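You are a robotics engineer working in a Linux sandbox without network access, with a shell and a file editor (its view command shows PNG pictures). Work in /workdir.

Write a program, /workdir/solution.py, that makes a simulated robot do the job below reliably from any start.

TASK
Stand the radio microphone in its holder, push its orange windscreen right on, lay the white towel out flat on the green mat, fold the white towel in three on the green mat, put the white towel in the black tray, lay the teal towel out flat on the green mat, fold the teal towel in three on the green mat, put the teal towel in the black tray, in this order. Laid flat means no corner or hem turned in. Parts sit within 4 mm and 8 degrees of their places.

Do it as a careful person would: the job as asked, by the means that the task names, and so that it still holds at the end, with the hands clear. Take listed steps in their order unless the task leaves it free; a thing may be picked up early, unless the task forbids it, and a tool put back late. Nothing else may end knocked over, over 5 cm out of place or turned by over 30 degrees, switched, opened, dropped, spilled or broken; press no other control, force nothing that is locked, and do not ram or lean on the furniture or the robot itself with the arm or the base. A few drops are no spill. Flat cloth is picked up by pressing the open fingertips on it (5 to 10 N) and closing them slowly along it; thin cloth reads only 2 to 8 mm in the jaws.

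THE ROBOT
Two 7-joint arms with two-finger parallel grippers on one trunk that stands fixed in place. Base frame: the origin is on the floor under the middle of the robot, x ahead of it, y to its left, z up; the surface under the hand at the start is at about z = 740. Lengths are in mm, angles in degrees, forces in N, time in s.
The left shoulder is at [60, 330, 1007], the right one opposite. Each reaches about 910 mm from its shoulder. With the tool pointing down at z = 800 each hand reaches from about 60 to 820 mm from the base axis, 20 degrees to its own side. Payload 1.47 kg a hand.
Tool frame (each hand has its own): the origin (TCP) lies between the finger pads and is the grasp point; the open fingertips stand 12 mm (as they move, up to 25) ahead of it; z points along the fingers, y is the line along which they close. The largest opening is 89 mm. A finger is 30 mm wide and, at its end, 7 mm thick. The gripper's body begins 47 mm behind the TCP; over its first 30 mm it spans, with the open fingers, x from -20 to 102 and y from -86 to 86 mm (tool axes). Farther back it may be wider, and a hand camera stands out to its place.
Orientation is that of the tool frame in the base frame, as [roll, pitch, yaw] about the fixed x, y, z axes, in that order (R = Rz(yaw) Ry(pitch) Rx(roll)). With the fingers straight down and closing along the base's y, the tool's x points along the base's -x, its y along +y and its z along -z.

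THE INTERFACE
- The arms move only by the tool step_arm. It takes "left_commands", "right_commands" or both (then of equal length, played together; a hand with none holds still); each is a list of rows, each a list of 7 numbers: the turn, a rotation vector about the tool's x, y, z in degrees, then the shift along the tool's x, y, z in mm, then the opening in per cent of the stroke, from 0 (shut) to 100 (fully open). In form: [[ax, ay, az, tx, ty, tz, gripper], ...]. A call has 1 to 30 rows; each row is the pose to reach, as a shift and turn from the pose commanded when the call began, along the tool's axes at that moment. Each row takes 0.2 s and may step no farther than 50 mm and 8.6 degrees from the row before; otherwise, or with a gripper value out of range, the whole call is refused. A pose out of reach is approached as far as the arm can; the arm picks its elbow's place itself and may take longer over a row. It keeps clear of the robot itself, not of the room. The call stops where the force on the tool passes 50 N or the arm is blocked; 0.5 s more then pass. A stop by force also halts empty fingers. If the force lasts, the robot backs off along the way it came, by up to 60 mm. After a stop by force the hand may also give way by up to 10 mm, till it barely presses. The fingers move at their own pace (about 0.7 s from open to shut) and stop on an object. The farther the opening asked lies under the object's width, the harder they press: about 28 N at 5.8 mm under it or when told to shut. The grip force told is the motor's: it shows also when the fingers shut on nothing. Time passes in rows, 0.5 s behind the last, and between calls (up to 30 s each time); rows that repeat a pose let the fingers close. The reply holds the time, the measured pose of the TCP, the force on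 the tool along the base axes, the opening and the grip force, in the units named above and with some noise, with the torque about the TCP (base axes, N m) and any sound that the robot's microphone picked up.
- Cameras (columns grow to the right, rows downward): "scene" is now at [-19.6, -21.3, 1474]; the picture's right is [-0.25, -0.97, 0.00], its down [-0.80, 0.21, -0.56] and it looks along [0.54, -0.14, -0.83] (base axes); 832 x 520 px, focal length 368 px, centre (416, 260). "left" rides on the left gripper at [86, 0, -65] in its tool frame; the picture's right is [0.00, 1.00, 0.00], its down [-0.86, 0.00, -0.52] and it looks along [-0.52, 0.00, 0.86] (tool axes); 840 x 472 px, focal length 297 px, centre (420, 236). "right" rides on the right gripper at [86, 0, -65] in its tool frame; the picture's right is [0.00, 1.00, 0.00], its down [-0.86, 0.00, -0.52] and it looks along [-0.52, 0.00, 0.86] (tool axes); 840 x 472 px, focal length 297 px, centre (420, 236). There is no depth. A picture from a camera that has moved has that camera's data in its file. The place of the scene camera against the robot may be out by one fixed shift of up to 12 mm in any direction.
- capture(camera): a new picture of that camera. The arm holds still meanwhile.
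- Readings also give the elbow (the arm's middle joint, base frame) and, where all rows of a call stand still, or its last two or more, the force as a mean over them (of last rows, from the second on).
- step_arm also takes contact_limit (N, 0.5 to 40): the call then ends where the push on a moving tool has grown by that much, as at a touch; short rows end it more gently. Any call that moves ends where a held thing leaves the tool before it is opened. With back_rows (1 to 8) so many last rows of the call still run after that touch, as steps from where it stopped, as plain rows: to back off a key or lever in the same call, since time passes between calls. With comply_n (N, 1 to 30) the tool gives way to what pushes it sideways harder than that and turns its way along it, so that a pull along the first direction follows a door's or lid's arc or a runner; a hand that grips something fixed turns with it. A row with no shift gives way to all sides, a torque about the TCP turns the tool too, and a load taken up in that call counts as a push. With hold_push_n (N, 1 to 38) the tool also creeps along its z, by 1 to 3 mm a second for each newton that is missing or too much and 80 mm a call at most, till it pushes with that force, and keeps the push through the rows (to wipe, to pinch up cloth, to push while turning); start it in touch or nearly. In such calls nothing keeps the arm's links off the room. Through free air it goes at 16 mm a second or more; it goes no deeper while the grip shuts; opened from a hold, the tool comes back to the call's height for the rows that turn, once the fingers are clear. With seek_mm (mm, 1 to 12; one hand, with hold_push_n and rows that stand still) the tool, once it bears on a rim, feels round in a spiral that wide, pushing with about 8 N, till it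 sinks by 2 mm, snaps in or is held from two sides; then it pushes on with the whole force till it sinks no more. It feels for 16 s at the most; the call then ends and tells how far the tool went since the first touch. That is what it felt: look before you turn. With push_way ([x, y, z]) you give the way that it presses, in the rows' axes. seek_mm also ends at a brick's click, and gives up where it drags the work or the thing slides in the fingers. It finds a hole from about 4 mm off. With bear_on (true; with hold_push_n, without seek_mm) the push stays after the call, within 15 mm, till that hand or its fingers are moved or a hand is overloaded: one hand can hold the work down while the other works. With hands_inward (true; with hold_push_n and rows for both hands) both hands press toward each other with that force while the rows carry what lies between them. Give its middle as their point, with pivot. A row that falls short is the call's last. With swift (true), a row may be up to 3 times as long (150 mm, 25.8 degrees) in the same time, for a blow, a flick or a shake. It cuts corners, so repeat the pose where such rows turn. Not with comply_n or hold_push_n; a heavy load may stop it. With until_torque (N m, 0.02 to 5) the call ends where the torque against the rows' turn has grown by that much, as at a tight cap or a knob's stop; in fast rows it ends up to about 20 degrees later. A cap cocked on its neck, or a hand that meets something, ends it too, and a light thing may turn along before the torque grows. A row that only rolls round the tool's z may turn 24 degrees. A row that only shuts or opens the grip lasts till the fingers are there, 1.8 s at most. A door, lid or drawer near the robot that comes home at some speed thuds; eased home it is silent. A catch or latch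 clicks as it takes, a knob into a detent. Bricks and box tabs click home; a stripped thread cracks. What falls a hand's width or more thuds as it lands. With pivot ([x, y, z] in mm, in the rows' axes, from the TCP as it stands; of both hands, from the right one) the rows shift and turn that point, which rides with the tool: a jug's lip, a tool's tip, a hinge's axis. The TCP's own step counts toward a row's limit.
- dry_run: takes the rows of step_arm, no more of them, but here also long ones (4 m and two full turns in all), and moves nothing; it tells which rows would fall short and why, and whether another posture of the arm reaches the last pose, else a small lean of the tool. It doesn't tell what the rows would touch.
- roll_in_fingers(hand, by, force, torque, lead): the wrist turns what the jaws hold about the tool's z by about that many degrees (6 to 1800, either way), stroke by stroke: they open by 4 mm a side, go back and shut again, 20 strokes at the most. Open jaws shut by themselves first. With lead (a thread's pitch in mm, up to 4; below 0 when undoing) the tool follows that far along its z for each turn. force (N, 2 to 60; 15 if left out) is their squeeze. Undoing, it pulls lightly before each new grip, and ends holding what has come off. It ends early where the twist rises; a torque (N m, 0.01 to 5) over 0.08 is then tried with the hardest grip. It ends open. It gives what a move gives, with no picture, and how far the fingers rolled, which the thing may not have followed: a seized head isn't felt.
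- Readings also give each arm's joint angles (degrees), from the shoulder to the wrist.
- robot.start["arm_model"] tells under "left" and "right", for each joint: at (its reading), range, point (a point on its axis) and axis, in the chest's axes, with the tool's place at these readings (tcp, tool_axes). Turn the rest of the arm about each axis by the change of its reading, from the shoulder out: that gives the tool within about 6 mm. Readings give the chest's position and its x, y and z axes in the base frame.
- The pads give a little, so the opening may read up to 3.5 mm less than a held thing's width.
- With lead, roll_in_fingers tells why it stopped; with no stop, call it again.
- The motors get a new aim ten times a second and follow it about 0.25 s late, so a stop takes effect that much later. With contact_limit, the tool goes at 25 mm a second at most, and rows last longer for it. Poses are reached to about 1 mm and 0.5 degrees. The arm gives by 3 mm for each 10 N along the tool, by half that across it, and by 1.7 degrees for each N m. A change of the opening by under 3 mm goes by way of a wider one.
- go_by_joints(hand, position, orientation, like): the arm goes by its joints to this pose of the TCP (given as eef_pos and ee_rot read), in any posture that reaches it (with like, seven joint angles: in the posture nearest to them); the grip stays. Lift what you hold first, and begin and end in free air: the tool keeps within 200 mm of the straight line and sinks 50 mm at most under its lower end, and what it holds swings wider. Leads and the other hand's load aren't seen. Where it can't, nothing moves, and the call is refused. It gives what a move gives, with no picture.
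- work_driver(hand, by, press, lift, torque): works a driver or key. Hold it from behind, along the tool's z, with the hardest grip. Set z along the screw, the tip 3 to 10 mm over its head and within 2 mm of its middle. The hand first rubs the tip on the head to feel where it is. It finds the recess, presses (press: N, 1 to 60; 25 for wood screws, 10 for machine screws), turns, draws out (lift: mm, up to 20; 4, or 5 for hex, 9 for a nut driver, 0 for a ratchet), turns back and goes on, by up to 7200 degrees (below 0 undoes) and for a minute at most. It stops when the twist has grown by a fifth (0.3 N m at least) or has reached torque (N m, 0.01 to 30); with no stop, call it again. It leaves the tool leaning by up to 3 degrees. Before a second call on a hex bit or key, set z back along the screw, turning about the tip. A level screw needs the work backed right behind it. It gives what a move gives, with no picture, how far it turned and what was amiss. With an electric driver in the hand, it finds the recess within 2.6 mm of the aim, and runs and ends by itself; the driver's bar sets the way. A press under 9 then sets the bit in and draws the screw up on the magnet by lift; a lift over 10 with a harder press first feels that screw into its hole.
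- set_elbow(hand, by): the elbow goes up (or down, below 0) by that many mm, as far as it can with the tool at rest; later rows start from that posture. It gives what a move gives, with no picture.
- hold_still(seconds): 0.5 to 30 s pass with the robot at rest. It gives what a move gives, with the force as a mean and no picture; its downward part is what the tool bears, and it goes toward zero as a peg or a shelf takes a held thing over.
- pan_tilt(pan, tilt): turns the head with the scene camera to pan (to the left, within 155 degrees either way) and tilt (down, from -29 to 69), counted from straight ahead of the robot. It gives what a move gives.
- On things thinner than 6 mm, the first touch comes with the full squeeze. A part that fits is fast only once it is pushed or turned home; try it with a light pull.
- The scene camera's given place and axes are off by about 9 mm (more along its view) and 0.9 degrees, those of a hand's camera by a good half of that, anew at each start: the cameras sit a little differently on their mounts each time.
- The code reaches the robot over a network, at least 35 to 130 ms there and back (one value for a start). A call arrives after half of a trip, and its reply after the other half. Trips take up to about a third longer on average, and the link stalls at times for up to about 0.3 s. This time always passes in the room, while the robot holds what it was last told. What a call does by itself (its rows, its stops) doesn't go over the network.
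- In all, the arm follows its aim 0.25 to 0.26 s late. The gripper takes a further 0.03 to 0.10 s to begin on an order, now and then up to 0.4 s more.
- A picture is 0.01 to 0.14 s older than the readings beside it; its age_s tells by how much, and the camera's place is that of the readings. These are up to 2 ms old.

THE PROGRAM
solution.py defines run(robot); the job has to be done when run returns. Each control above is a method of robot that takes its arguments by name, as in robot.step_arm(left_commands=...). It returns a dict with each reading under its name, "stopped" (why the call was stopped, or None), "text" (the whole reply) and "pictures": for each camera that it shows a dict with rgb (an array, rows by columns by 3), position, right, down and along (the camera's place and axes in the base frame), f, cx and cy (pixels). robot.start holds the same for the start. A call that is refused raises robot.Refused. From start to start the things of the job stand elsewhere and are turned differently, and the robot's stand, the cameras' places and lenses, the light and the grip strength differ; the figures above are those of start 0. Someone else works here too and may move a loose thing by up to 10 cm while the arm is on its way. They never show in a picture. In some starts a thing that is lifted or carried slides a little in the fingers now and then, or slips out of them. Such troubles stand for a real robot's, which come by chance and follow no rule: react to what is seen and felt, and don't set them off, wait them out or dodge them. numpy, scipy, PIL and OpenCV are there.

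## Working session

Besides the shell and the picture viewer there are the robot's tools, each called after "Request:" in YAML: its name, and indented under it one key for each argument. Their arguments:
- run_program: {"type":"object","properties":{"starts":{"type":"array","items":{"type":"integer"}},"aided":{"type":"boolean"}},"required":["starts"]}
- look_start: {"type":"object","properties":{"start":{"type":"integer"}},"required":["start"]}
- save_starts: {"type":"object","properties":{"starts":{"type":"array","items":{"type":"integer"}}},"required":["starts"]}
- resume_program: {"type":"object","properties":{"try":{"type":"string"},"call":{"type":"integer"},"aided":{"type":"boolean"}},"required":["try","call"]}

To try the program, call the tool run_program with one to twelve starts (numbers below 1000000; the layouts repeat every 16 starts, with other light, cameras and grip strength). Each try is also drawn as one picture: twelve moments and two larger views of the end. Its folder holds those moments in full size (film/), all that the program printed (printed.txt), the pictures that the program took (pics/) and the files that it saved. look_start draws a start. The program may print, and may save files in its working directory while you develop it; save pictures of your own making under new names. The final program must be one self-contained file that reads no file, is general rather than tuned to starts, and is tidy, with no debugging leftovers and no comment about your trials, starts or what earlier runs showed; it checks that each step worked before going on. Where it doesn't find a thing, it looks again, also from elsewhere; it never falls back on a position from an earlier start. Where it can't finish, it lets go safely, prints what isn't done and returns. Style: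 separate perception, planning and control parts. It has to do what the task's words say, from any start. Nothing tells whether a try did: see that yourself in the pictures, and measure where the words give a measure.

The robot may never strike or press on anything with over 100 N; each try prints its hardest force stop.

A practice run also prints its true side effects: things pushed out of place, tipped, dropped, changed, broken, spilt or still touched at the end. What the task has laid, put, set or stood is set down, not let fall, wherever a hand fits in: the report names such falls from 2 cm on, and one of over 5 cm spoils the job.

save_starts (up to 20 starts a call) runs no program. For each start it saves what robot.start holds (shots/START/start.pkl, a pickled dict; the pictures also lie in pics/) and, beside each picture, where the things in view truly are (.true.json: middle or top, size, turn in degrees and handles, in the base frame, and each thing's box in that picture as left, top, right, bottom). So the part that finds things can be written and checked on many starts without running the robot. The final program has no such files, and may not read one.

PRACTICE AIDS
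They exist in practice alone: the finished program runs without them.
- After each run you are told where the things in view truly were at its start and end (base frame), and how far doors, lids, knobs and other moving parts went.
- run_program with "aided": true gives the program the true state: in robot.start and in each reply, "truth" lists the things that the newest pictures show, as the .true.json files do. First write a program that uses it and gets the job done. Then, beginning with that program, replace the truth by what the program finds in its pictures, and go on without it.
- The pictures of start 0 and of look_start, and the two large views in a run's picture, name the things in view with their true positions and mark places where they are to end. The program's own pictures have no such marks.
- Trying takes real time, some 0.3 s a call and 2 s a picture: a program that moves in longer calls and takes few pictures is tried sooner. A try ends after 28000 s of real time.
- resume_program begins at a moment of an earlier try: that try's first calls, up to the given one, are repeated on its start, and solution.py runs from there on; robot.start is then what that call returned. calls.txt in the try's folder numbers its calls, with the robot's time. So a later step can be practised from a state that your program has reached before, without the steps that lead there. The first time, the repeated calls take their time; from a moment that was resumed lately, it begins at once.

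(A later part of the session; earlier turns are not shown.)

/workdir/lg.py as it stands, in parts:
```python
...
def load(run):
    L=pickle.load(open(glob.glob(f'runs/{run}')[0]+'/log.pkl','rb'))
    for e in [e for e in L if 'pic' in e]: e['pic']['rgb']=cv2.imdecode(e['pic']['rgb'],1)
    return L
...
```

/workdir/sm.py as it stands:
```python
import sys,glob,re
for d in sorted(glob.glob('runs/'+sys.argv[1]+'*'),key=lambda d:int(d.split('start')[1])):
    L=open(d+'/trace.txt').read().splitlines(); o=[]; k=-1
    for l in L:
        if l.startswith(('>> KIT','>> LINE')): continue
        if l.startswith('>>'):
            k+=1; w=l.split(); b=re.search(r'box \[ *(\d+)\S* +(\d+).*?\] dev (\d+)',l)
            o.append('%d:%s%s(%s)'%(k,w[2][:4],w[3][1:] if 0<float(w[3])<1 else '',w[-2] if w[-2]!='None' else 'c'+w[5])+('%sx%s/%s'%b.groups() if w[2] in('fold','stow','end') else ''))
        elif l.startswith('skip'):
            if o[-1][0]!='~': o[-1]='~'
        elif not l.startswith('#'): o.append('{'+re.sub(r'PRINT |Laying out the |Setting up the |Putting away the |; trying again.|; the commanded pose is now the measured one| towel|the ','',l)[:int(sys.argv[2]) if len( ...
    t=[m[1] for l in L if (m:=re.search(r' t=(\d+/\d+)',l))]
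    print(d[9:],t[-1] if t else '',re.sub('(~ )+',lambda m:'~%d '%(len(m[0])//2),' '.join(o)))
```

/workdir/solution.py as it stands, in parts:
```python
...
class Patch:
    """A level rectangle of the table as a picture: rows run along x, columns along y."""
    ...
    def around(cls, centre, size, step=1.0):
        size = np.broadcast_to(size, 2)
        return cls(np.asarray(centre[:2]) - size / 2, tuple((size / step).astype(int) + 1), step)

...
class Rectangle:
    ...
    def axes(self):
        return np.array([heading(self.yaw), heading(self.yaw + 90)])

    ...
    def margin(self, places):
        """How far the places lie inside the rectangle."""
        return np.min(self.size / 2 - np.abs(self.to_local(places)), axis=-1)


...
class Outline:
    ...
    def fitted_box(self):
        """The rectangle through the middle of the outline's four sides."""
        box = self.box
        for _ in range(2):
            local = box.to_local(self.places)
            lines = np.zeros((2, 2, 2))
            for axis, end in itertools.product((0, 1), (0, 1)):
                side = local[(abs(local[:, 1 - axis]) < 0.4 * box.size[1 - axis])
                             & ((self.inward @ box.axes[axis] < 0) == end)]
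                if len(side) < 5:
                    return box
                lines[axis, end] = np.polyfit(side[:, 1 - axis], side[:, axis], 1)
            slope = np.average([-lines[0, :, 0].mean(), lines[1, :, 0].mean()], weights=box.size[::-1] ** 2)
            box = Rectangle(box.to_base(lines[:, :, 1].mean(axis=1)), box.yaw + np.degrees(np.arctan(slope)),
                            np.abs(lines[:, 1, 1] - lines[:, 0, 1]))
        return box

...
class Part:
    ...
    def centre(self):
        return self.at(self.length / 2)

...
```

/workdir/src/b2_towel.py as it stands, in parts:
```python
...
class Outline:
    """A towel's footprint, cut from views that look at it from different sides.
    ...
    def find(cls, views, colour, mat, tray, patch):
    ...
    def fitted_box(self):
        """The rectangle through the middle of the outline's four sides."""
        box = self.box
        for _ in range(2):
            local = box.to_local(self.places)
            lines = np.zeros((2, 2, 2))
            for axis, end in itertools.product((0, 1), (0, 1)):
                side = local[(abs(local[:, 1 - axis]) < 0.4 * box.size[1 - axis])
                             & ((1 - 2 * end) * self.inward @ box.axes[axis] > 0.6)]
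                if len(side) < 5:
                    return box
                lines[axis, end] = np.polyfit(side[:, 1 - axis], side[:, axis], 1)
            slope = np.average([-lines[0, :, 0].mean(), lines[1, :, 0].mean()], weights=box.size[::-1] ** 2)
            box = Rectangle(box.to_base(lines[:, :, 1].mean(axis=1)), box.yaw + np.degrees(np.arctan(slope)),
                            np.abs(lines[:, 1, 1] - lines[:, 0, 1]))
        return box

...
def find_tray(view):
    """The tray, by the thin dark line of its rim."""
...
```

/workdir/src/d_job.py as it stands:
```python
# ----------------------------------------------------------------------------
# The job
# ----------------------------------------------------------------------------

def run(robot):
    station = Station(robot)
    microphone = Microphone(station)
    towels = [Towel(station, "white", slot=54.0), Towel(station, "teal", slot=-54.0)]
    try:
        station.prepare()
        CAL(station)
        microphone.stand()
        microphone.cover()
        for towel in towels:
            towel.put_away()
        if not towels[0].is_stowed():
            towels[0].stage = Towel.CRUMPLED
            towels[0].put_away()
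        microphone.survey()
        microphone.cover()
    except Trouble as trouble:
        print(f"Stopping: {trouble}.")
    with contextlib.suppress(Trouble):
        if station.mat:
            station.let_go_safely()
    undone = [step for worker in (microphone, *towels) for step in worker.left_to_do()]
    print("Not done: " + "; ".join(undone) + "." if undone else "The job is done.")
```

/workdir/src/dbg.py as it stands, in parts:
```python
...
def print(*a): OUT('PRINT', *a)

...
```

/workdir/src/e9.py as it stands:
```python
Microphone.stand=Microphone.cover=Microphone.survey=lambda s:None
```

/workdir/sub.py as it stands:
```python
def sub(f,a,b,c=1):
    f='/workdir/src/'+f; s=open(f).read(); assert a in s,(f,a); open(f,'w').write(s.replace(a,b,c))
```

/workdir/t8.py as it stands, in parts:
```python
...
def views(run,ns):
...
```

View /workdir/tmp/a.png

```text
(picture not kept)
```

```bash
cd /workdir && python3 - <<'E'
from sub import sub
sub('b2_towel.py','''((self.inward @ box.axes[axis] < 0) == end)]''','''((1 - 2 * end) * self.inward @ box.axes[axis] > 0.6)]''')
E
cat > t11.py <<'E'
from t8 import *
for run,k in (('013_start2',0),('013_start11',1),('013_start7',0)):
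    L=load(run); n=[e for e in L if e['cam']=='note' and e['kind']=='stow'][k]['n']; V,mat=views(run,range(n+1,n+27)); t=find_tray(V[2])
    o=Outline.find(V[3:5],'white',mat,t,Patch.around([398,t.centre[1]],np.array([440,420]))); B=o.fitted_box(); print(B.size.round(),np.abs(B.margin(o.places)).max().round())
E
python3 t11.py; grep -c blind src/b2_towel.py; ./build.sh d_job.py dbg.py e9.py && python3 fake.py 11 -20; grep -v "^#" tmp/trace.txt | cut -c1-150 | tail -4; ./build.sh d_job.py dbg.py; python3 -m pyflakes solution.py 2>&1 | head
```

```text
[ 98. 297.] 6.0
[103. 298.] 8.0
[ 99. 294.] 9.0
0
>> teal stow 0.00 cov 0.31 box [ 94.5 293.9] dev 2 [] None None
>> teal end 121.07 cov 0.33 box [ 97.4 296.7] dev 1 [] None None
>> white end 108.00 cov 0.34 box [ 99.7 299.1] dev 1 [] None None
PRINT Not done: stand the microphone in its holder; push its windscreen on.
python3.13: No module named pyflakes
```

Request:
run_program:
  starts: [32,33,36,37,39,41,42,43,44,45,46,47]
  aided: true

```text
start 32: the program ran to its end; ended at 796 s after 447 calls; force stops 0; side effects: none; picture: runs/014_start32/film.png
truly, at the start (base frame, mm): microphone holder middle [769.0, -274.0, 775.0], turned 33.0 degrees; radio microphone middle [673.0, -230.0, 764.0], turned -163.0 degrees; foam windscreen middle [780.0, -15.0, 768.0], turned -12.0 degrees; white towel middle [321.0, -567.0, 760.0], its own corners [[411.0, -573.0, 754.0], [320.0, -543.0, 742.0], [364.0, -501.0, 759.0], [254.0, -696.0, 749.0]], 26% lying open; green mat top [425.0, -170.0, 740.0], turned 90.0 degrees; stage tray top [327.0, 257.0, 744.0], turned -89.0 degrees; teal towel middle [305.0, -814.0, 755.0], its own corners [[398.0, -857.0, 743.0], [323.0, -795.0, 742.0], [163.0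, -715.0, 715.0], [284.0, -960.0, 743.0]], 47% lying open; red t-shirt middle [788.0, 318.0, 790.0], its own corners (two of the hem, then the upper outer ends) [[911.0, 322.0, 746.0], [774.0, 308.0, 745.0], [902.0, 378.0, 745.0], [857.0, 261.0, 745.0]], the middle of its top edge [652.0, 351.0, 748.0], 11% lying open; laundry tub middle [785.0, 323.0, 780.0], turned -90.0 degrees
truly, at the end (base frame, mm): microphone holder middle [769.0, -274.0, 775.0], turned 33.0 degrees; radio microphone middle [769.0, -273.0, 858.0], turned 3.0 degrees; foam windscreen middle [769.0, -273.0, 941.0], turned -31.0 degrees; white towel middle [377.0, 263.0, 754.0], its own corners [[334.0, 408.0, 768.0], [412.0, 413.0, 752.0], [420.0, 121.0, 759.0], [343.0, 116.0, 766.0]], 34% lying open; green mat top [425.0, -170.0, 740.0], turned 90.0 degrees; stage tray top [327.0, 257.0, 744.0], turned -89.0 degrees; teal towel middle [273.0, 263.0, 754.0], its own corners [[317.0, 132.0, 755.0], [231.0, 115.0, 770.0], [223.0, 402.0, 773.0], [305.0, 412.0, 756.0]], 35% lying open; black tray middle [327.0, 257.0, 752.0], turned -89.0 degrees

start 33: the program ran to its end; ended at 762 s after 427 calls; force stops 0; side effects: none; picture: runs/014_start33/film.png
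truly, at the start (base frame, mm): microphone holder middle [760.0, -147.0, 775.0], turned -178.0 degrees; radio microphone middle [661.0, -58.0, 764.0], turned -177.0 degrees; foam windscreen middle [746.0, 51.0, 777.0], turned 30.0 degrees; white towel middle [432.0, -475.0, 763.0], its own corners [[520.0, -468.0, 766.0], [427.0, -446.0, 743.0], [468.0, -409.0, 776.0], [410.0, -614.0, 744.0]], 25% lying open; green mat top [425.0, -70.0, 740.0], turned 90.0 degrees; stage tray top [338.0, 416.0, 744.0], turned -91.0 degrees; teal towel middle [391.0, -767.0, 756.0], its own corners [[487.0, -790.0, 743.0], [404.0, -744.0, 742.0], [221.0, -697.0, 743.0], [409.0, -897.0, 764.0]], 46% lying open; black tray middle [338.0, 416.0, 752.0], turned -91.0 degrees; vocal board middle [700.0, -55.0, 747.0], turned -87.0 degrees
truly, at the end (base frame, mm): microphone holder middle [760.0, -158.0, 775.0], turned -160.0 degrees; radio microphone middle [760.0, -157.0, 858.0], turned 13.0 degrees; foam windscreen middle [760.0, -157.0, 941.0], turned 15.0 degrees; white towel middle [388.0, 417.0, 754.0], its own corners [[359.0, 271.0, 767.0], [349.0, 560.0, 766.0], [423.0, 559.0, 756.0], [431.0, 272.0, 754.0]], 35% lying open; green mat top [425.0, -70.0, 740.0], turned 90.0 degrees; stage tray top [338.0, 416.0, 744.0], turned -91.0 degrees; teal towel middle [284.0, 418.0, 755.0], its own corners [[316.0, 278.0, 768.0], [255.0, 272.0, 766.0], [251.0, 560.0, 764.0], [316.0, 567.0, 753.0]], 34% lying open

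start 36: the program ran to its end; ended at 939 s after 530 calls; force stops 0; side effects: none; picture: runs/014_start36/film.png
truly, at the start (base frame, mm): microphone holder middle [748.0, -143.0, 775.0], turned 87.0 degrees; radio microphone middle [655.0, -50.0, 764.0], turned 178.0 degrees; foam windscreen middle [724.0, 53.0, 777.0], turned -152.0 degrees; white towel middle [392.0, -494.0, 763.0], its own corners [[489.0, -501.0, 772.0], [398.0, -459.0, 742.0], [441.0, -430.0, 745.0], [307.0, -620.0, 747.0]], 27% lying open; green mat top [425.0, -70.0, 740.0], turned 90.0 degrees; stage tray top [338.0, 406.0, 744.0], turned -87.0 degrees; teal towel middle [434.0, -776.0, 756.0], its own corners [[525.0, -808.0, 743.0], [446.0, -758.0, 743.0], [263.0, -706.0, 743.0], [450.0, -897.0, 772.0]], 45% lying open; black tray middle [338.0, 406.0, 752.0], turned -87.0 degrees; vocal board middle [694.0, -52.0, 747.0], turned -92.0 degrees
truly, at the end (base frame, mm): microphone holder middle [737.0, -139.0, 775.0], turned 87.0 degrees; radio microphone middle [737.0, -139.0, 858.0], turned 10.0 degrees; foam windscreen middle [737.0, -139.0, 941.0], turned 180.0 degrees; white towel middle [385.0, 409.0, 754.0], its own corners [[412.0, 554.0, 759.0], [437.0, 267.0, 750.0], [346.0, 264.0, 759.0], [331.0, 554.0, 764.0]], 34% lying open; green mat top [425.0, -70.0, 740.0], turned 90.0 degrees; stage tray top [338.0, 406.0, 744.0], turned -87.0 degrees; teal towel middle [277.0, 406.0, 754.0], its own corners [[228.0, 547.0, 766.0], [304.0, 555.0, 754.0], [329.0, 267.0, 755.0], [257.0, 259.0, 767.0]], 35% lying open

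start 37: the program ran to its end; ended at 299 s after 193 calls; force stops 0; side effects: none; picture: runs/014_start37/film.png
truly, at the start (base frame, mm): microphone holder middle [738.0, -189.0, 775.0], turned -77.0 degrees; radio microphone middle [666.0, -117.0, 764.0], turned 166.0 degrees; foam windscreen middle [811.0, -82.0, 773.0], turned 159.0 degrees; white towel middle [400.0, -492.0, 763.0], its own corners [[481.0, -483.0, 767.0], [395.0, -467.0, 743.0], [450.0, -424.0, 766.0], [379.0, -630.0, 745.0]], 25% lying open; green mat top [425.0, -70.0, 740.0], turned 90.0 degrees; stage tray top [373.0, 439.0, 744.0], turned -106.0 degrees; teal towel middle [341.0, -711.0, 756.0], its own corners [[434.0, -751.0, 743.0], [360.0, -692.0, 742.0], [182.0, -614.0, 743.0], [330.0, -859.0, 743.0]], 47% lying open; vocal board middle [704.0, -127.0, 747.0], turned -104.0 degrees
truly, at the end (base frame, mm): microphone holder middle [720.0, -184.0, 775.0], turned -76.0 degrees; radio microphone middle [666.0, -117.0, 764.0], turned 166.0 degrees; foam windscreen middle [811.0, -82.0, 773.0], turned 159.0 degrees; white towel middle [400.0, -492.0, 763.0], its own corners [[481.0, -483.0, 767.0], [395.0, -467.0, 743.0], [450.0, -424.0, 766.0], [379.0, -630.0, 745.0]], 25% lying open; green mat top [425.0, -70.0, 740.0], turned 90.0 degrees; stage tray top [373.0, 439.0, 744.0], turned -106.0 degrees; teal towel middle [341.0, -711.0, 756.0], its own corners [[434.0, -751.0, 743.0], [360.0, -692.0, 742.0], [182.0, -614.0, 743.0], [330.0, -859.0, 743.0]], 47% lying open

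start 39: the program ran to its end; ended at 632 s after 372 calls; force stops 0; side effects: none; picture: runs/014_start39/film.png
truly, at the start (base frame, mm): microphone holder middle [762.0, -276.0, 775.0], turned -83.0 degrees; radio microphone middle [663.0, -160.0, 764.0], turned 175.0 degrees; foam windscreen middle [769.0, 50.0, 769.0], turned -90.0 degrees; white towel middle [356.0, -576.0, 762.0], its own corners [[465.0, -589.0, 758.0], [364.0, -542.0, 742.0], [416.0, -517.0, 748.0], [311.0, -686.0, 743.0]], 28% lying open; green mat top [425.0, -170.0, 740.0], turned 90.0 degrees; stage tray top [331.0, 280.0, 744.0], turned -91.0 degrees; teal towel middle [454.0, -820.0, 756.0], its own corners [[550.0, -844.0, 743.0], [467.0, -798.0, 742.0], [284.0, -750.0, 743.0], [472.0, -963.0, 743.0]], 45% lying open; black tray middle [331.0, 280.0, 752.0], turned -91.0 degrees; vocal board middle [702.0, -163.0, 747.0], turned -95.0 degrees
truly, at the end (base frame, mm): microphone holder middle [742.0, -256.0, 775.0], turned -83.0 degrees; radio microphone middle [742.0, -256.0, 858.0], turned 3.0 degrees; foam windscreen middle [742.0, -256.0, 941.0], turned 129.0 degrees; white towel middle [381.0, 270.0, 754.0], its own corners [[343.0, 124.0, 769.0], [339.0, 413.0, 769.0], [423.0, 418.0, 754.0], [408.0, 122.0, 754.0]], 34% lying open; green mat top [425.0, -170.0, 740.0], turned 90.0 degrees; stage tray top [331.0, 280.0, 744.0], turned -91.0 degrees; teal towel middle [276.0, 285.0, 754.0], its own corners [[320.0, 141.0, 753.0], [310.0, 428.0, 754.0], [228.0, 428.0, 768.0], [241.0, 139.0, 766.0]], 33% lying open; black tray middle [331.0, 280.0, 752.0], turned -91.0 degrees

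start 41: the program ran to its end; ended at 640 s after 396 calls; force stops 0; side effects: none; picture: runs/014_start41/film.png
truly, at the start (base frame, mm): microphone holder middle [732.0, -182.0, 774.0], turned -90.0 degrees; radio microphone middle [663.0, -63.0, 764.0], turned -180.0 degrees; foam windscreen middle [842.0, -123.0, 768.0], turned 10.0 degrees; white towel middle [318.0, -477.0, 763.0], its own corners [[409.0, -521.0, 766.0], [324.0, -448.0, 742.0], [384.0, -419.0, 747.0], [253.0, -605.0, 745.0]], 27% lying open; green mat top [425.0, -70.0, 740.0], turned 90.0 degrees; stage tray top [335.0, 373.0, 744.0], turned -89.0 degrees; teal towel middle [449.0, -779.0, 757.0], its own corners [[549.0, -793.0, 743.0], [460.0, -753.0, 743.0], [304.0, -670.0, 753.0], [509.0, -858.0, 757.0]], 33% lying open; black tray middle [335.0, 373.0, 752.0], turned -89.0 degrees; vocal board middle [702.0, -62.0, 747.0], turned -90.0 degrees
truly, at the end (base frame, mm): microphone holder middle [748.0, -145.0, 775.0], turned -95.0 degrees; radio microphone middle [747.0, -145.0, 858.0], turned 12.0 degrees; foam windscreen middle [747.0, -145.0, 941.0], turned 9.0 degrees; white towel middle [383.0, 377.0, 754.0], its own corners [[348.0, 228.0, 767.0], [338.0, 519.0, 767.0], [420.0, 523.0, 752.0], [421.0, 237.0, 767.0]], 33% lying open; green mat top [425.0, -70.0, 740.0], turned 90.0 degrees; stage tray top [335.0, 373.0, 744.0], turned -89.0 degrees; teal towel middle [277.0, 376.0, 754.0], its own corners [[309.0, 520.0, 754.0], [227.0, 517.0, 770.0], [246.0, 224.0, 765.0], [320.0, 233.0, 764.0]], 34% lying open; black tray middle [335.0, 373.0, 752.0], turned -89.0 degrees

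start 42: the program ran to its end; ended at 613 s after 367 calls; force stops 0; side effects: none; picture: runs/014_start42/film.png
truly, at the start (base frame, mm): microphone holder middle [749.0, -230.0, 773.0], turned 97.0 degrees; radio microphone middle [673.0, -89.0, 764.0], turned 170.0 degrees; foam windscreen middle [822.0, 53.0, 768.0], turned -152.0 degrees; white towel middle [340.0, -496.0, 762.0], its own corners [[443.0, -500.0, 746.0], [344.0, -468.0, 742.0], [383.0, -442.0, 750.0], [278.0, -623.0, 746.0]], 27% lying open; green mat top [425.0, -120.0, 740.0], turned 90.0 degrees; stage tray top [332.0, 360.0, 744.0], turned -91.0 degrees; teal towel middle [361.0, -809.0, 756.0], its own corners [[454.0, -850.0, 743.0], [372.0, -794.0, 742.0], [200.0, -714.0, 743.0], [354.0, -947.0, 759.0]], 47% lying open; black tray middle [332.0, 360.0, 752.0], turned -91.0 degrees
truly, at the end (base frame, mm): microphone holder middle [738.0, -262.0, 766.0], turned 97.0 degrees; radio microphone middle [737.0, -262.0, 849.0], turned 2.0 degrees; foam windscreen middle [737.0, -262.0, 932.0], turned -162.0 degrees; white towel middle [383.0, 358.0, 754.0], its own corners [[427.0, 215.0, 760.0], [346.0, 211.0, 765.0], [340.0, 503.0, 774.0], [420.0, 502.0, 757.0]], 33% lying open; green mat top [425.0, -120.0, 740.0], turned 90.0 degrees; stage tray top [332.0, 360.0, 744.0], turned -91.0 degrees; teal towel middle [272.0, 358.0, 754.0], its own corners [[310.0, 508.0, 759.0], [230.0, 497.0, 769.0], [229.0, 211.0, 763.0], [303.0, 214.0, 756.0]], 35% lying open

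start 43: the program ran to its end; ended at 790 s after 456 calls; force stops 0; side effects: none; picture: runs/014_start43/film.png
truly, at the start (base frame, mm): microphone holder middle [769.0, -202.0, 772.0], turned 137.0 degrees; radio microphone middle [664.0, -80.0, 764.0], turned -172.0 degrees; foam windscreen middle [757.0, 13.0, 777.0], turned -51.0 degrees; white towel middle [428.0, -420.0, 763.0], its own corners [[509.0, -411.0, 772.0], [422.0, -394.0, 743.0], [475.0, -349.0, 765.0], [406.0, -561.0, 744.0]], 26% lying open; green mat top [425.0, -20.0, 740.0], turned 90.0 degrees; stage tray top [437.0, 494.0, 744.0], turned -82.0 degrees; teal towel middle [369.0, -673.0, 755.0], its own corners [[464.0, -702.0, 743.0], [385.0, -650.0, 743.0], [200.0, -598.0, 743.0], [377.0, -820.0, 743.0]], 47% lying open; vocal board middle [703.0, -74.0, 747.0], turned -82.0 degrees; blue t-shirt middle [795.0, -514.0, 800.0], its own corners (two of the hem, then the upper outer ends) [[705.0, -488.0, 746.0], [753.0, -505.0, 745.0], [689.0, -536.0, 760.0], [722.0, -553.0, 745.0]], the middle of its top edge [829.0, -532.0, 842.0], 9% lying open; laundry tub middle [785.0, -513.0, 780.0], turned -90.0 degrees
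truly, at the end (base frame, mm): microphone holder middle [777.0, -227.0, 766.0], turned 136.0 degrees; radio microphone middle [777.0, -228.0, 849.0], turned 8.0 degrees; foam windscreen middle [777.0, -228.0, 932.0], turned -98.0 degrees; white towel middle [487.0, 499.0, 754.0], its own corners [[546.0, 361.0, 761.0], [465.0, 350.0, 762.0], [423.0, 636.0, 769.0], [498.0, 649.0, 754.0]], 34% lying open; green mat top [425.0, -20.0, 740.0], turned 90.0 degrees; stage tray top [437.0, 494.0, 744.0], turned -82.0 degrees; teal towel middle [377.0, 484.0, 753.0], its own corners [[440.0, 351.0, 752.0], [384.0, 631.0, 754.0], [313.0, 621.0, 764.0], [356.0, 332.0, 763.0]], 35% lying open

start 44: the program ran to its end; ended at 690 s after 413 calls; force stops 0; side effects: none; picture: runs/014_start44/film.png
truly, at the start (base frame, mm): microphone holder middle [737.0, -137.0, 774.0], turned 97.0 degrees; radio microphone middle [657.0, -18.0, 764.0], turned -177.0 degrees; foam windscreen middle [869.0, -25.0, 768.0], turned 103.0 degrees; white towel middle [342.0, -405.0, 764.0], its own corners [[441.0, -429.0, 747.0], [344.0, -376.0, 742.0], [403.0, -354.0, 760.0], [277.0, -535.0, 746.0]], 26% lying open; green mat top [425.0, -20.0, 740.0], turned 90.0 degrees; stage tray top [415.0, 494.0, 744.0], turned -87.0 degrees; teal towel middle [389.0, -742.0, 757.0], its own corners [[490.0, -763.0, 743.0], [407.0, -715.0, 743.0], [252.0, -635.0, 752.0], [392.0, -847.0, 790.0]], 39% lying open; vocal board middle [696.0, -16.0, 747.0], turned -87.0 degrees; black tray middle [415.0, 494.0, 752.0], turned -87.0 degrees; blue t-shirt middle [795.0, -514.0, 800.0], its own corners (two of the hem, then the upper outer ends) [[705.0, -488.0, 746.0],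 [753.0, -505.0, 745.0], [689.0, -536.0, 760.0], [722.0, -553.0, 745.0]], the middle of its top edge [829.0, -532.0, 842.0], 9% lying open; red t-shirt middle [788.0, 468.0, 790.0], its own corners (two of the hem, then the upper outer ends) [[910.0, 472.0, 746.0], [774.0, 458.0, 745.0], [902.0, 528.0, 745.0], [857.0, 411.0, 745.0]], the middle of its top edge [652.0, 501.0, 748.0], 11% lying open
truly, at the end (base frame, mm): microphone holder middle [694.0, -223.0, 766.0], turned 95.0 degrees; radio microphone middle [694.0, -223.0, 849.0], turned 6.0 degrees; foam windscreen middle [694.0, -223.0, 932.0], turned 91.0 degrees; white towel middle [467.0, 495.0, 753.0], its own corners [[496.0, 644.0, 755.0], [427.0, 637.0, 773.0], [448.0, 346.0, 763.0], [519.0, 352.0, 753.0]], 37% lying open; green mat top [425.0, -20.0, 740.0], turned 90.0 degrees; stage tray top [415.0, 494.0, 744.0], turned -87.0 degrees; teal towel middle [355.0, 490.0, 754.0], its own corners [[408.0, 351.0, 753.0], [325.0, 340.0, 765.0], [306.0, 628.0, 779.0], [382.0, 637.0, 759.0]], 33% lying open

start 45: the program ran to its end; ended at 635 s after 375 calls; force stops 0; side effects: none; picture: runs/014_start45/film.png
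truly, at the start (base frame, mm): microphone holder middle [798.0, -85.0, 773.0], turned -122.0 degrees; radio microphone middle [671.0, -11.0, 764.0], turned 177.0 degrees; foam windscreen middle [727.0, 168.0, 764.0], turned -53.0 degrees; white towel middle [404.0, -424.0, 762.0], its own corners [[506.0, -424.0, 761.0], [411.0, -390.0, 742.0], [479.0, -375.0, 757.0], [274.0, -517.0, 748.0]], 33% lying open; green mat top [425.0, -20.0, 740.0], turned 90.0 degrees; stage tray top [335.0, 430.0, 744.0], turned -90.0 degrees; teal towel middle [358.0, -650.0, 756.0], its own corners [[448.0, -686.0, 743.0], [375.0, -631.0, 743.0], [196.0, -567.0, 743.0], [354.0, -795.0, 743.0]], 45% lying open; red t-shirt middle [788.0, 468.0, 790.0], its own corners (two of the hem, then the upper outer ends) [[910.0, 472.0, 746.0], [774.0, 458.0, 745.0], [902.0, 528.0, 745.0], [857.0, 411.0, 745.0]], the middle of its top edge [652.0, 501.0, 748.0], 11% lying open; laundry tub middle [785.0, 473.0, 780.0], turned -90.0 degrees; black tray middle [335.0, 430.0, 752.0], turned -90.0 degrees; vocal board middle [711.0, -12.0, 747.0], turned -93.0 degrees
truly, at the end (base frame, mm): microphone holder middle [829.0, -96.0, 766.0], turned -125.0 degrees; radio microphone middle [829.0, -96.0, 849.0], turned 20.0 degrees; foam windscreen middle [829.0, -96.0, 932.0], turned 2.0 degrees; white towel middle [387.0, 430.0, 754.0], its own corners [[351.0, 574.0, 764.0], [360.0, 285.0, 771.0], [431.0, 288.0, 754.0], [423.0, 580.0, 753.0]], 36% lying open; green mat top [425.0, -20.0, 740.0], turned 90.0 degrees; stage tray top [335.0, 430.0, 744.0], turned -90.0 degrees; teal towel middle [279.0, 435.0, 754.0], its own corners [[312.0, 579.0, 754.0], [233.0, 579.0, 768.0], [243.0, 293.0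, 767.0], [321.0, 292.0, 756.0]], 32% lying open; black tray middle [335.0, 430.0, 752.0], turned -90.0 degrees

start 46: the program ran to its end; ended at 592 s after 352 calls; force stops 0; side effects: none; picture: runs/014_start46/film.png
truly, at the start (base frame, mm): microphone holder middle [762.0, -209.0, 775.0], turned 68.0 degrees; radio microphone middle [653.0, -129.0, 764.0], turned -175.0 degrees; foam windscreen middle [848.0, -103.0, 768.0], turned 142.0 degrees; white towel middle [417.0, -500.0, 763.0], its own corners [[522.0, -518.0, 759.0], [412.0, -475.0, 742.0], [467.0, -426.0, 770.0], [401.0, -642.0, 745.0]], 27% lying open; green mat top [425.0, -120.0, 740.0], turned 90.0 degrees; stage tray top [448.0, 395.0, 744.0], turned -91.0 degrees; teal towel middle [425.0, -779.0, 756.0], its own corners [[509.0, -817.0, 743.0], [428.0, -770.0, 742.0], [291.0, -714.0, 743.0], [427.0, -918.0, 743.0]], 41% lying open; black tray middle [448.0, 395.0, 752.0], turned -91.0 degrees; vocal board middle [692.0, -126.0, 747.0], turned -85.0 degrees
truly, at the end (base frame, mm): microphone holder middle [743.0, -213.0, 775.0], turned 76.0 degrees; radio microphone middle [743.0, -213.0, 858.0], turned 15.0 degrees; foam windscreen middle [743.0, -213.0, 941.0], turned 149.0 degrees; white towel middle [499.0, 391.0, 754.0], its own corners [[455.0, 250.0, 772.0], [457.0, 539.0, 768.0], [537.0, 536.0, 753.0], [536.0, 247.0, 758.0]], 33% lying open; green mat top [425.0, -120.0, 740.0], turned 90.0 degrees; stage tray top [448.0, 395.0, 744.0], turned -91.0 degrees; teal towel middle [389.0, 399.0, 754.0], its own corners [[435.0, 255.0, 752.0], [426.0, 543.0, 757.0], [352.0, 547.0, 760.0], [354.0, 256.0, 772.0]], 34% lying open; black tray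 middle [448.0, 395.0, 752.0], turned -91.0 degrees

start 47: the program ran to its end; ended at 707 s after 416 calls; force stops 0; side effects: none; picture: runs/014_start47/film.png
truly, at the start (base frame, mm): microphone holder middle [747.0, -134.0, 775.0], turned -104.0 degrees; radio microphone middle [652.0, -73.0, 764.0], turned 174.0 degrees; foam windscreen middle [784.0, 42.0, 773.0], turned 105.0 degrees; white towel middle [401.0, -469.0, 763.0], its own corners [[504.0, -487.0, 753.0], [396.0, -443.0, 743.0], [448.0, -399.0, 767.0], [375.0, -607.0, 747.0]], 27% lying open; green mat top [425.0, -70.0, 740.0], turned 90.0 degrees; stage tray top [396.0, 433.0, 744.0], turned -103.0 degrees; teal towel middle [334.0, -786.0, 756.0], its own corners [[429.0, -827.0, 743.0], [347.0, -773.0, 742.0], [175.0, -691.0, 743.0], [326.0, -897.0, 773.0]], 45% lying open; black tray middle [396.0, 433.0, 752.0], turned -103.0 degrees
truly, at the end (base frame, mm): microphone holder middle [727.0, -133.0, 775.0], turned -103.0 degrees; radio microphone middle [727.0, -132.0, 858.0], turned 25.0 degrees; foam windscreen middle [727.0, -132.0, 941.0], turned 95.0 degrees; white towel middle [445.0, 424.0, 754.0], its own corners [[457.0, 275.0, 759.0], [375.0, 289.0, 763.0], [430.0, 572.0, 774.0], [511.0, 557.0, 756.0]], 34% lying open; green mat top [425.0, -70.0, 740.0], turned 90.0 degrees; stage tray top [396.0, 433.0, 744.0], turned -103.0 degrees; teal towel middle [339.0, 450.0, 754.0], its own corners [[405.0, 585.0, 751.0], [353.0, 303.0, 756.0], [277.0, 313.0, 768.0], [330.0, 600.0, 767.0]], 34% lying open; black tray middle [396.0, 433.0, 752.0], turned -103.0 degrees
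```

```bash
cd /workdir; sed -i "s/w\[3\]\[1:\] if 0<float(w\[3\])<1 else ''/w[3][1:] if 0<float(w[3])<1 else str(round(float(w[3])-100)) if w[2]=='end' else ''/" sm.py; python3 sm.py 014 50; grep -E "^>> (KIT|LINE)|PRINT" runs/014_start37/trace.txt | cut -c1-110
```

```text
start32 796/2411 ~1 1:hang.14(0.26) 2:skew.55(0.4) 3:corn(0.7) 4:fold(0.98)297x298/5 5:fold(0.65)195x296/4 6:stow(0.34)98x297/5 {traymoved} 7:end15(0.34)98x296/2 ~2 10:hang.14(0.47) 11:hem.30(0.45) 12:corn.83(0.72) 13:fold(1.0)295x297/6 14:fold(0.7)204x296/7 15:stow(0.35)99x294/9 {traymoved} 16:end8(0.35)72x261/29 {teal: it does not lie as it should.} ~5 22:hang.10(0.35) 23:hang.12(0.25) 24:corn.45(0.42) 25:corn(0.56) 26:fold(1.0)297x295/4 27:fold(0.69)198x297/4 28:stow(0.34)96x291/6 {traymoved} 29:end13(0.35)75x225/55 {teal: it does not lie as it should.} {Stopping: too many tries with teal.} {Not done: lay teal out flat; fold teal in three; p}
start33 762/2262 0:hang.17(0.25) 1:corn.88(0.47) ~1 3:corn.76(0.52) 4:corn(0.97) 5:fold(1.0)294x297/6 6:fold(0.67)194x295/5 7:stow(0.36)102x296/3 8:end18(0.35)102x293/5 9:hang.20(0.46) 10:hem.80(0.44) 11:hem.92(0.45) 12:hang.18(0.47) 13:skew.21(0.44) {teal: right hand does not hold towel} ~1 15:skew.22(0.44) 16:corn.61(0.44) 17:corn(0.69) 18:fold(0.98)296x291/6 19:fold(0.64)187x293/7 20:stow(0.35)98x291/12 21:end2(0.34)85x292/8 22:end18(0.35)102x294/4 {The job is done.}
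start36 939/2713 0:hang.19(0.27) {white: right hand does not hold towel} 1:hang.18(0.29) 2:hem.82(0.67) 3:fold(1.0)295x297/6 4:fold(0.69)203x298/6 5:stow(0.34)96x297/5 6:end16(0.34)101x297/4 7:hang.20(0.45) 8:hem.57(0.47) 9:hem.97(0.95) 10:fold(1.0)298x300/4 11:fold(0.69)192x298/4 12:stow(0.34)94x295/6 13:end14(0.33)60x296/39 {teal: it does not lie as it should.} ~7 21:hang.10(0.33) 22:corn.34(0.31) ~3 26:hang.18(0.31) 27:corn.33(0.31) 28:corn.61(0.42) ~2 31:hem.26(0.49) 32:corn.89(0.57) 33:fold(1.0)296x297/9 34:fold(0.67)192x298/4 35:stow(0.36)99x294/6 36:end-4(0.35)97x295/6 37:end15(0.34)101x299/4 {The job is done.}
start37 298/528 {missing ['holder']} {missing ['holder']} {missing ['holder']} {microphone: part has moved} {microphone: part has moved} {microphone: part has moved} {microphone: part has moved} {microphone: part has moved} {missing ['holder']} {missing ['board']} {missing ['board']} {missing ['board']} {missing ['board']} {Stopping: not in sight: board.} {Not done: stand microphone in its holder; push its}
start39 632/1817 0:hang.19(0.28) 1:corn.98(0.5) 2:corn.81(0.43) 3:hem.79(0.57) 4:fold(1.0)296x298/5 5:fold(0.68)195x298/3 6:stow(0.34)94x296/4 {traymoved} 7:end16(0.34)97x297/11 8:hang.20(0.45) 9:hem.77(0.45) 10:fold(0.99)293x295/6 11:fold(0.66)192x295/4 12:stow(0.34)93x293/9 13:end5(0.33)92x297/12 14:end16(0.34)98x298/4 {The job is done.}
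start41 640/1784 0:hang.17(0.27) 1:corn.55(0.43) 2:hem.54(0.57) 3:fold(0.99)292x294/8 4:fold(0.68)193x297/4 5:stow(0.34)91x295/6 6:end21(0.33)96x292/5 7:hang.19(0.33) ~1 9:skew.44(0.47) 10:corn.74(0.46) 11:hem.92(0.78) 12:fold(1.0)297x298/10 13:fold(0.67)198x296/8 14:stow(0.35)96x288/8 15:end11(0.34)92x298/13 16:end17(0.33)96x294/4 {The job is done.}
start42 613/1869 0:hang.18(0.27) 1:hem.52(0.44) 2:corn(0.64) 3:fold(0.99)297x296/4 4:fold(0.68)195x297/5 5:stow(0.34)93x295/6 6:end17(0.33)96x297/5 7:hang.20(0.47) 8:corn.47(0.48) 9:hem.82(0.61) 10:corn(0.73) 11:fold(1.0)297x297/6 12:fold(0.68)193x295/6 13:stow(0.34)93x290/6 14:end1(0.35)84x304/16 15:end16(0.33)98x299/4 {The job is done.}
start43 790/2343 0:hang.16(0.26) ~1 2:hem.61(0.48) 3:corn.84(0.48) 4:hang.17(0.47) {white: stopped in row 22 (left hand): held thing l} 5:hang.13(0.44) 6:skew.32(0.4) 7:corn(0.65) 8:fold(0.99)297x297/4 9:fold(0.68)196x298/3 10:stow(0.34)96x296/6 11:end18(0.34)100x296/6 12:hang.20(0.47) 13:corn.42(0.44) 14:hem.88(0.59) 15:corn(0.88) 16:fold(1.0)294x297/7 17:fold(0.7)203x294/6 18:stow(0.36)101x291/8 19:end3(0.35)104x296/8 20:end20(0.34)101x297/6 {The job is done.}
start44 690/2058 {microphone: part has moved} 0:hang.15(0.26) 1:corn.84(0.38) 2:hem.87(0.52) 3:hem.81(0.53) 4:hang.18(0.5) ~1 6:hem.37(0.52) 7:corn(0.72) 8:fold(1.0)297x298/6 9:fold(0.67)195x298/4 10:stow(0.37)106x297/5 11:end15(0.37)104x297/5 12:hang.19(0.39) 13:hem.45(0.42) 14:corn.99(0.9) 15:fold(0.99)295x296/6 16:fold(0.69)194x297/5 17:stow(0.34)90x295/6 18:end5(0.33)97x296/3 19:end15(0.37)104x298/6 {Not done: stand microphone in its holder; push its}
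start45 634/1748 0:hang.16(0.33) 1:skew.36(0.65) 2:hem.84(0.78) 3:fold(1.0)297x299/5 4:fold(0.66)193x299/4 5:stow(0.37)104x299/5 {traymoved} 6:end17(0.36)103x297/2 ~1 8:hang.19(0.45) 9:hem.53(0.57) 10:corn(0.95) 11:fold(0.99)294x297/7 12:fold(0.67)192x297/5 13:stow(0.35)96x296/5 {traymoved} 14:end4(0.32)96x293/8 15:end16(0.36)104x299/2 {The job is done.}
start46 591/1660 0:hang.19(0.27) 1:hem.94(0.49) 2:corn(0.65) 3:fold(1.0)298x298/4 4:fold(0.67)196x298/3 5:stow(0.34)94x299/6 6:end21(0.33)94x296/4 ~1 8:hang.17(0.41) 9:corn(0.8) 10:fold(1.0)296x296/6 11:fold(0.67)192x297/7 12:stow(0.34)93x294/7 13:end3(0.34)96x298/9 14:end20(0.33)96x298/4 {The job is done.}
start47 707/1999 0:hang.17(0.27) 1:corn(0.47) ~6 8:corn.36(0.52) {white: left hand does not hold towel} 9:hem.92(0.54) 10:fold(0.99)294x294/6 11:fold(0.68)196x295/3 12:stow(0.34)92x296/5 13:end15(0.34)94x294/4 ~7 21:hang.10(0.45) 22:hang.16(0.27) 23:hem.71(0.49) 24:hem.72(0.46) 25:corn(0.79) 26:fold(1.0)296x296/5 27:fold(0.67)192x296/7 28:stow(0.36)94x296/7 29:end4(0.34)98x296/5 30:end15(0.34)95x294/4 {The job is done.}
>> KIT h [738.0, -189.0, 775.0] t0 [ -0.7  -6.3 -16.9] t3; m [666.0, -117.0, 764.0] t90 [  7.7   6.  -16.5] t8
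PRINT Setting up the microphone: the part has moved; trying again.
>> KIT h [738.0, -189.0, 775.0] t0 [  6.5   5.6 -12.9] t6; m [666.0, -117.0, 764.0] t90 [  7.6   6.3 -16.6] t8
PRINT Setting up the microphone: the part has moved; trying again.
>> KIT h [738.0, -189.0, 775.0] t0 [  6.5   5.4 -13. ] t6; m [666.0, -117.0, 764.0] t90 [  7.7   5.8 -16.8] t8
PRINT Setting up the microphone: the part has moved; trying again.
>> KIT h [738.0, -189.0, 775.0] t0 [ 1.6 -0.3 -2.3] t0; m [666.0, -117.0, 764.0] t90 [  7.5   6.2 -16.6] t88; 
>> KIT h [723.0, -186.0, 775.0] t0 [ 2.2  0.1 -2.1] t0; m [666.0, -117.0, 764.0] t90 [  7.5   6.6 -16.2] t88; 
PRINT Setting up the microphone: the part has moved; trying again.
>> KIT h [723.0, -186.0, 775.0] t0 [ 1.2 -0.3 -0.8] t0; m [666.0, -117.0, 764.0] t90 [  7.8   6.8 -16.8] t88; 
PRINT Setting up the microphone: the part has moved; trying again.
>> KIT h [723.0, -186.0, 775.0] t0 [ 4.7  1.8 -5.2] t4; m [666.0, -117.0, 764.0] t90 [  7.7   6.3 -17. ] t88; 
PRINT Stopping: not in sight: board.
PRINT Not done: stand the microphone in its holder; push its windscreen on; lay the white towel out flat; fold
```

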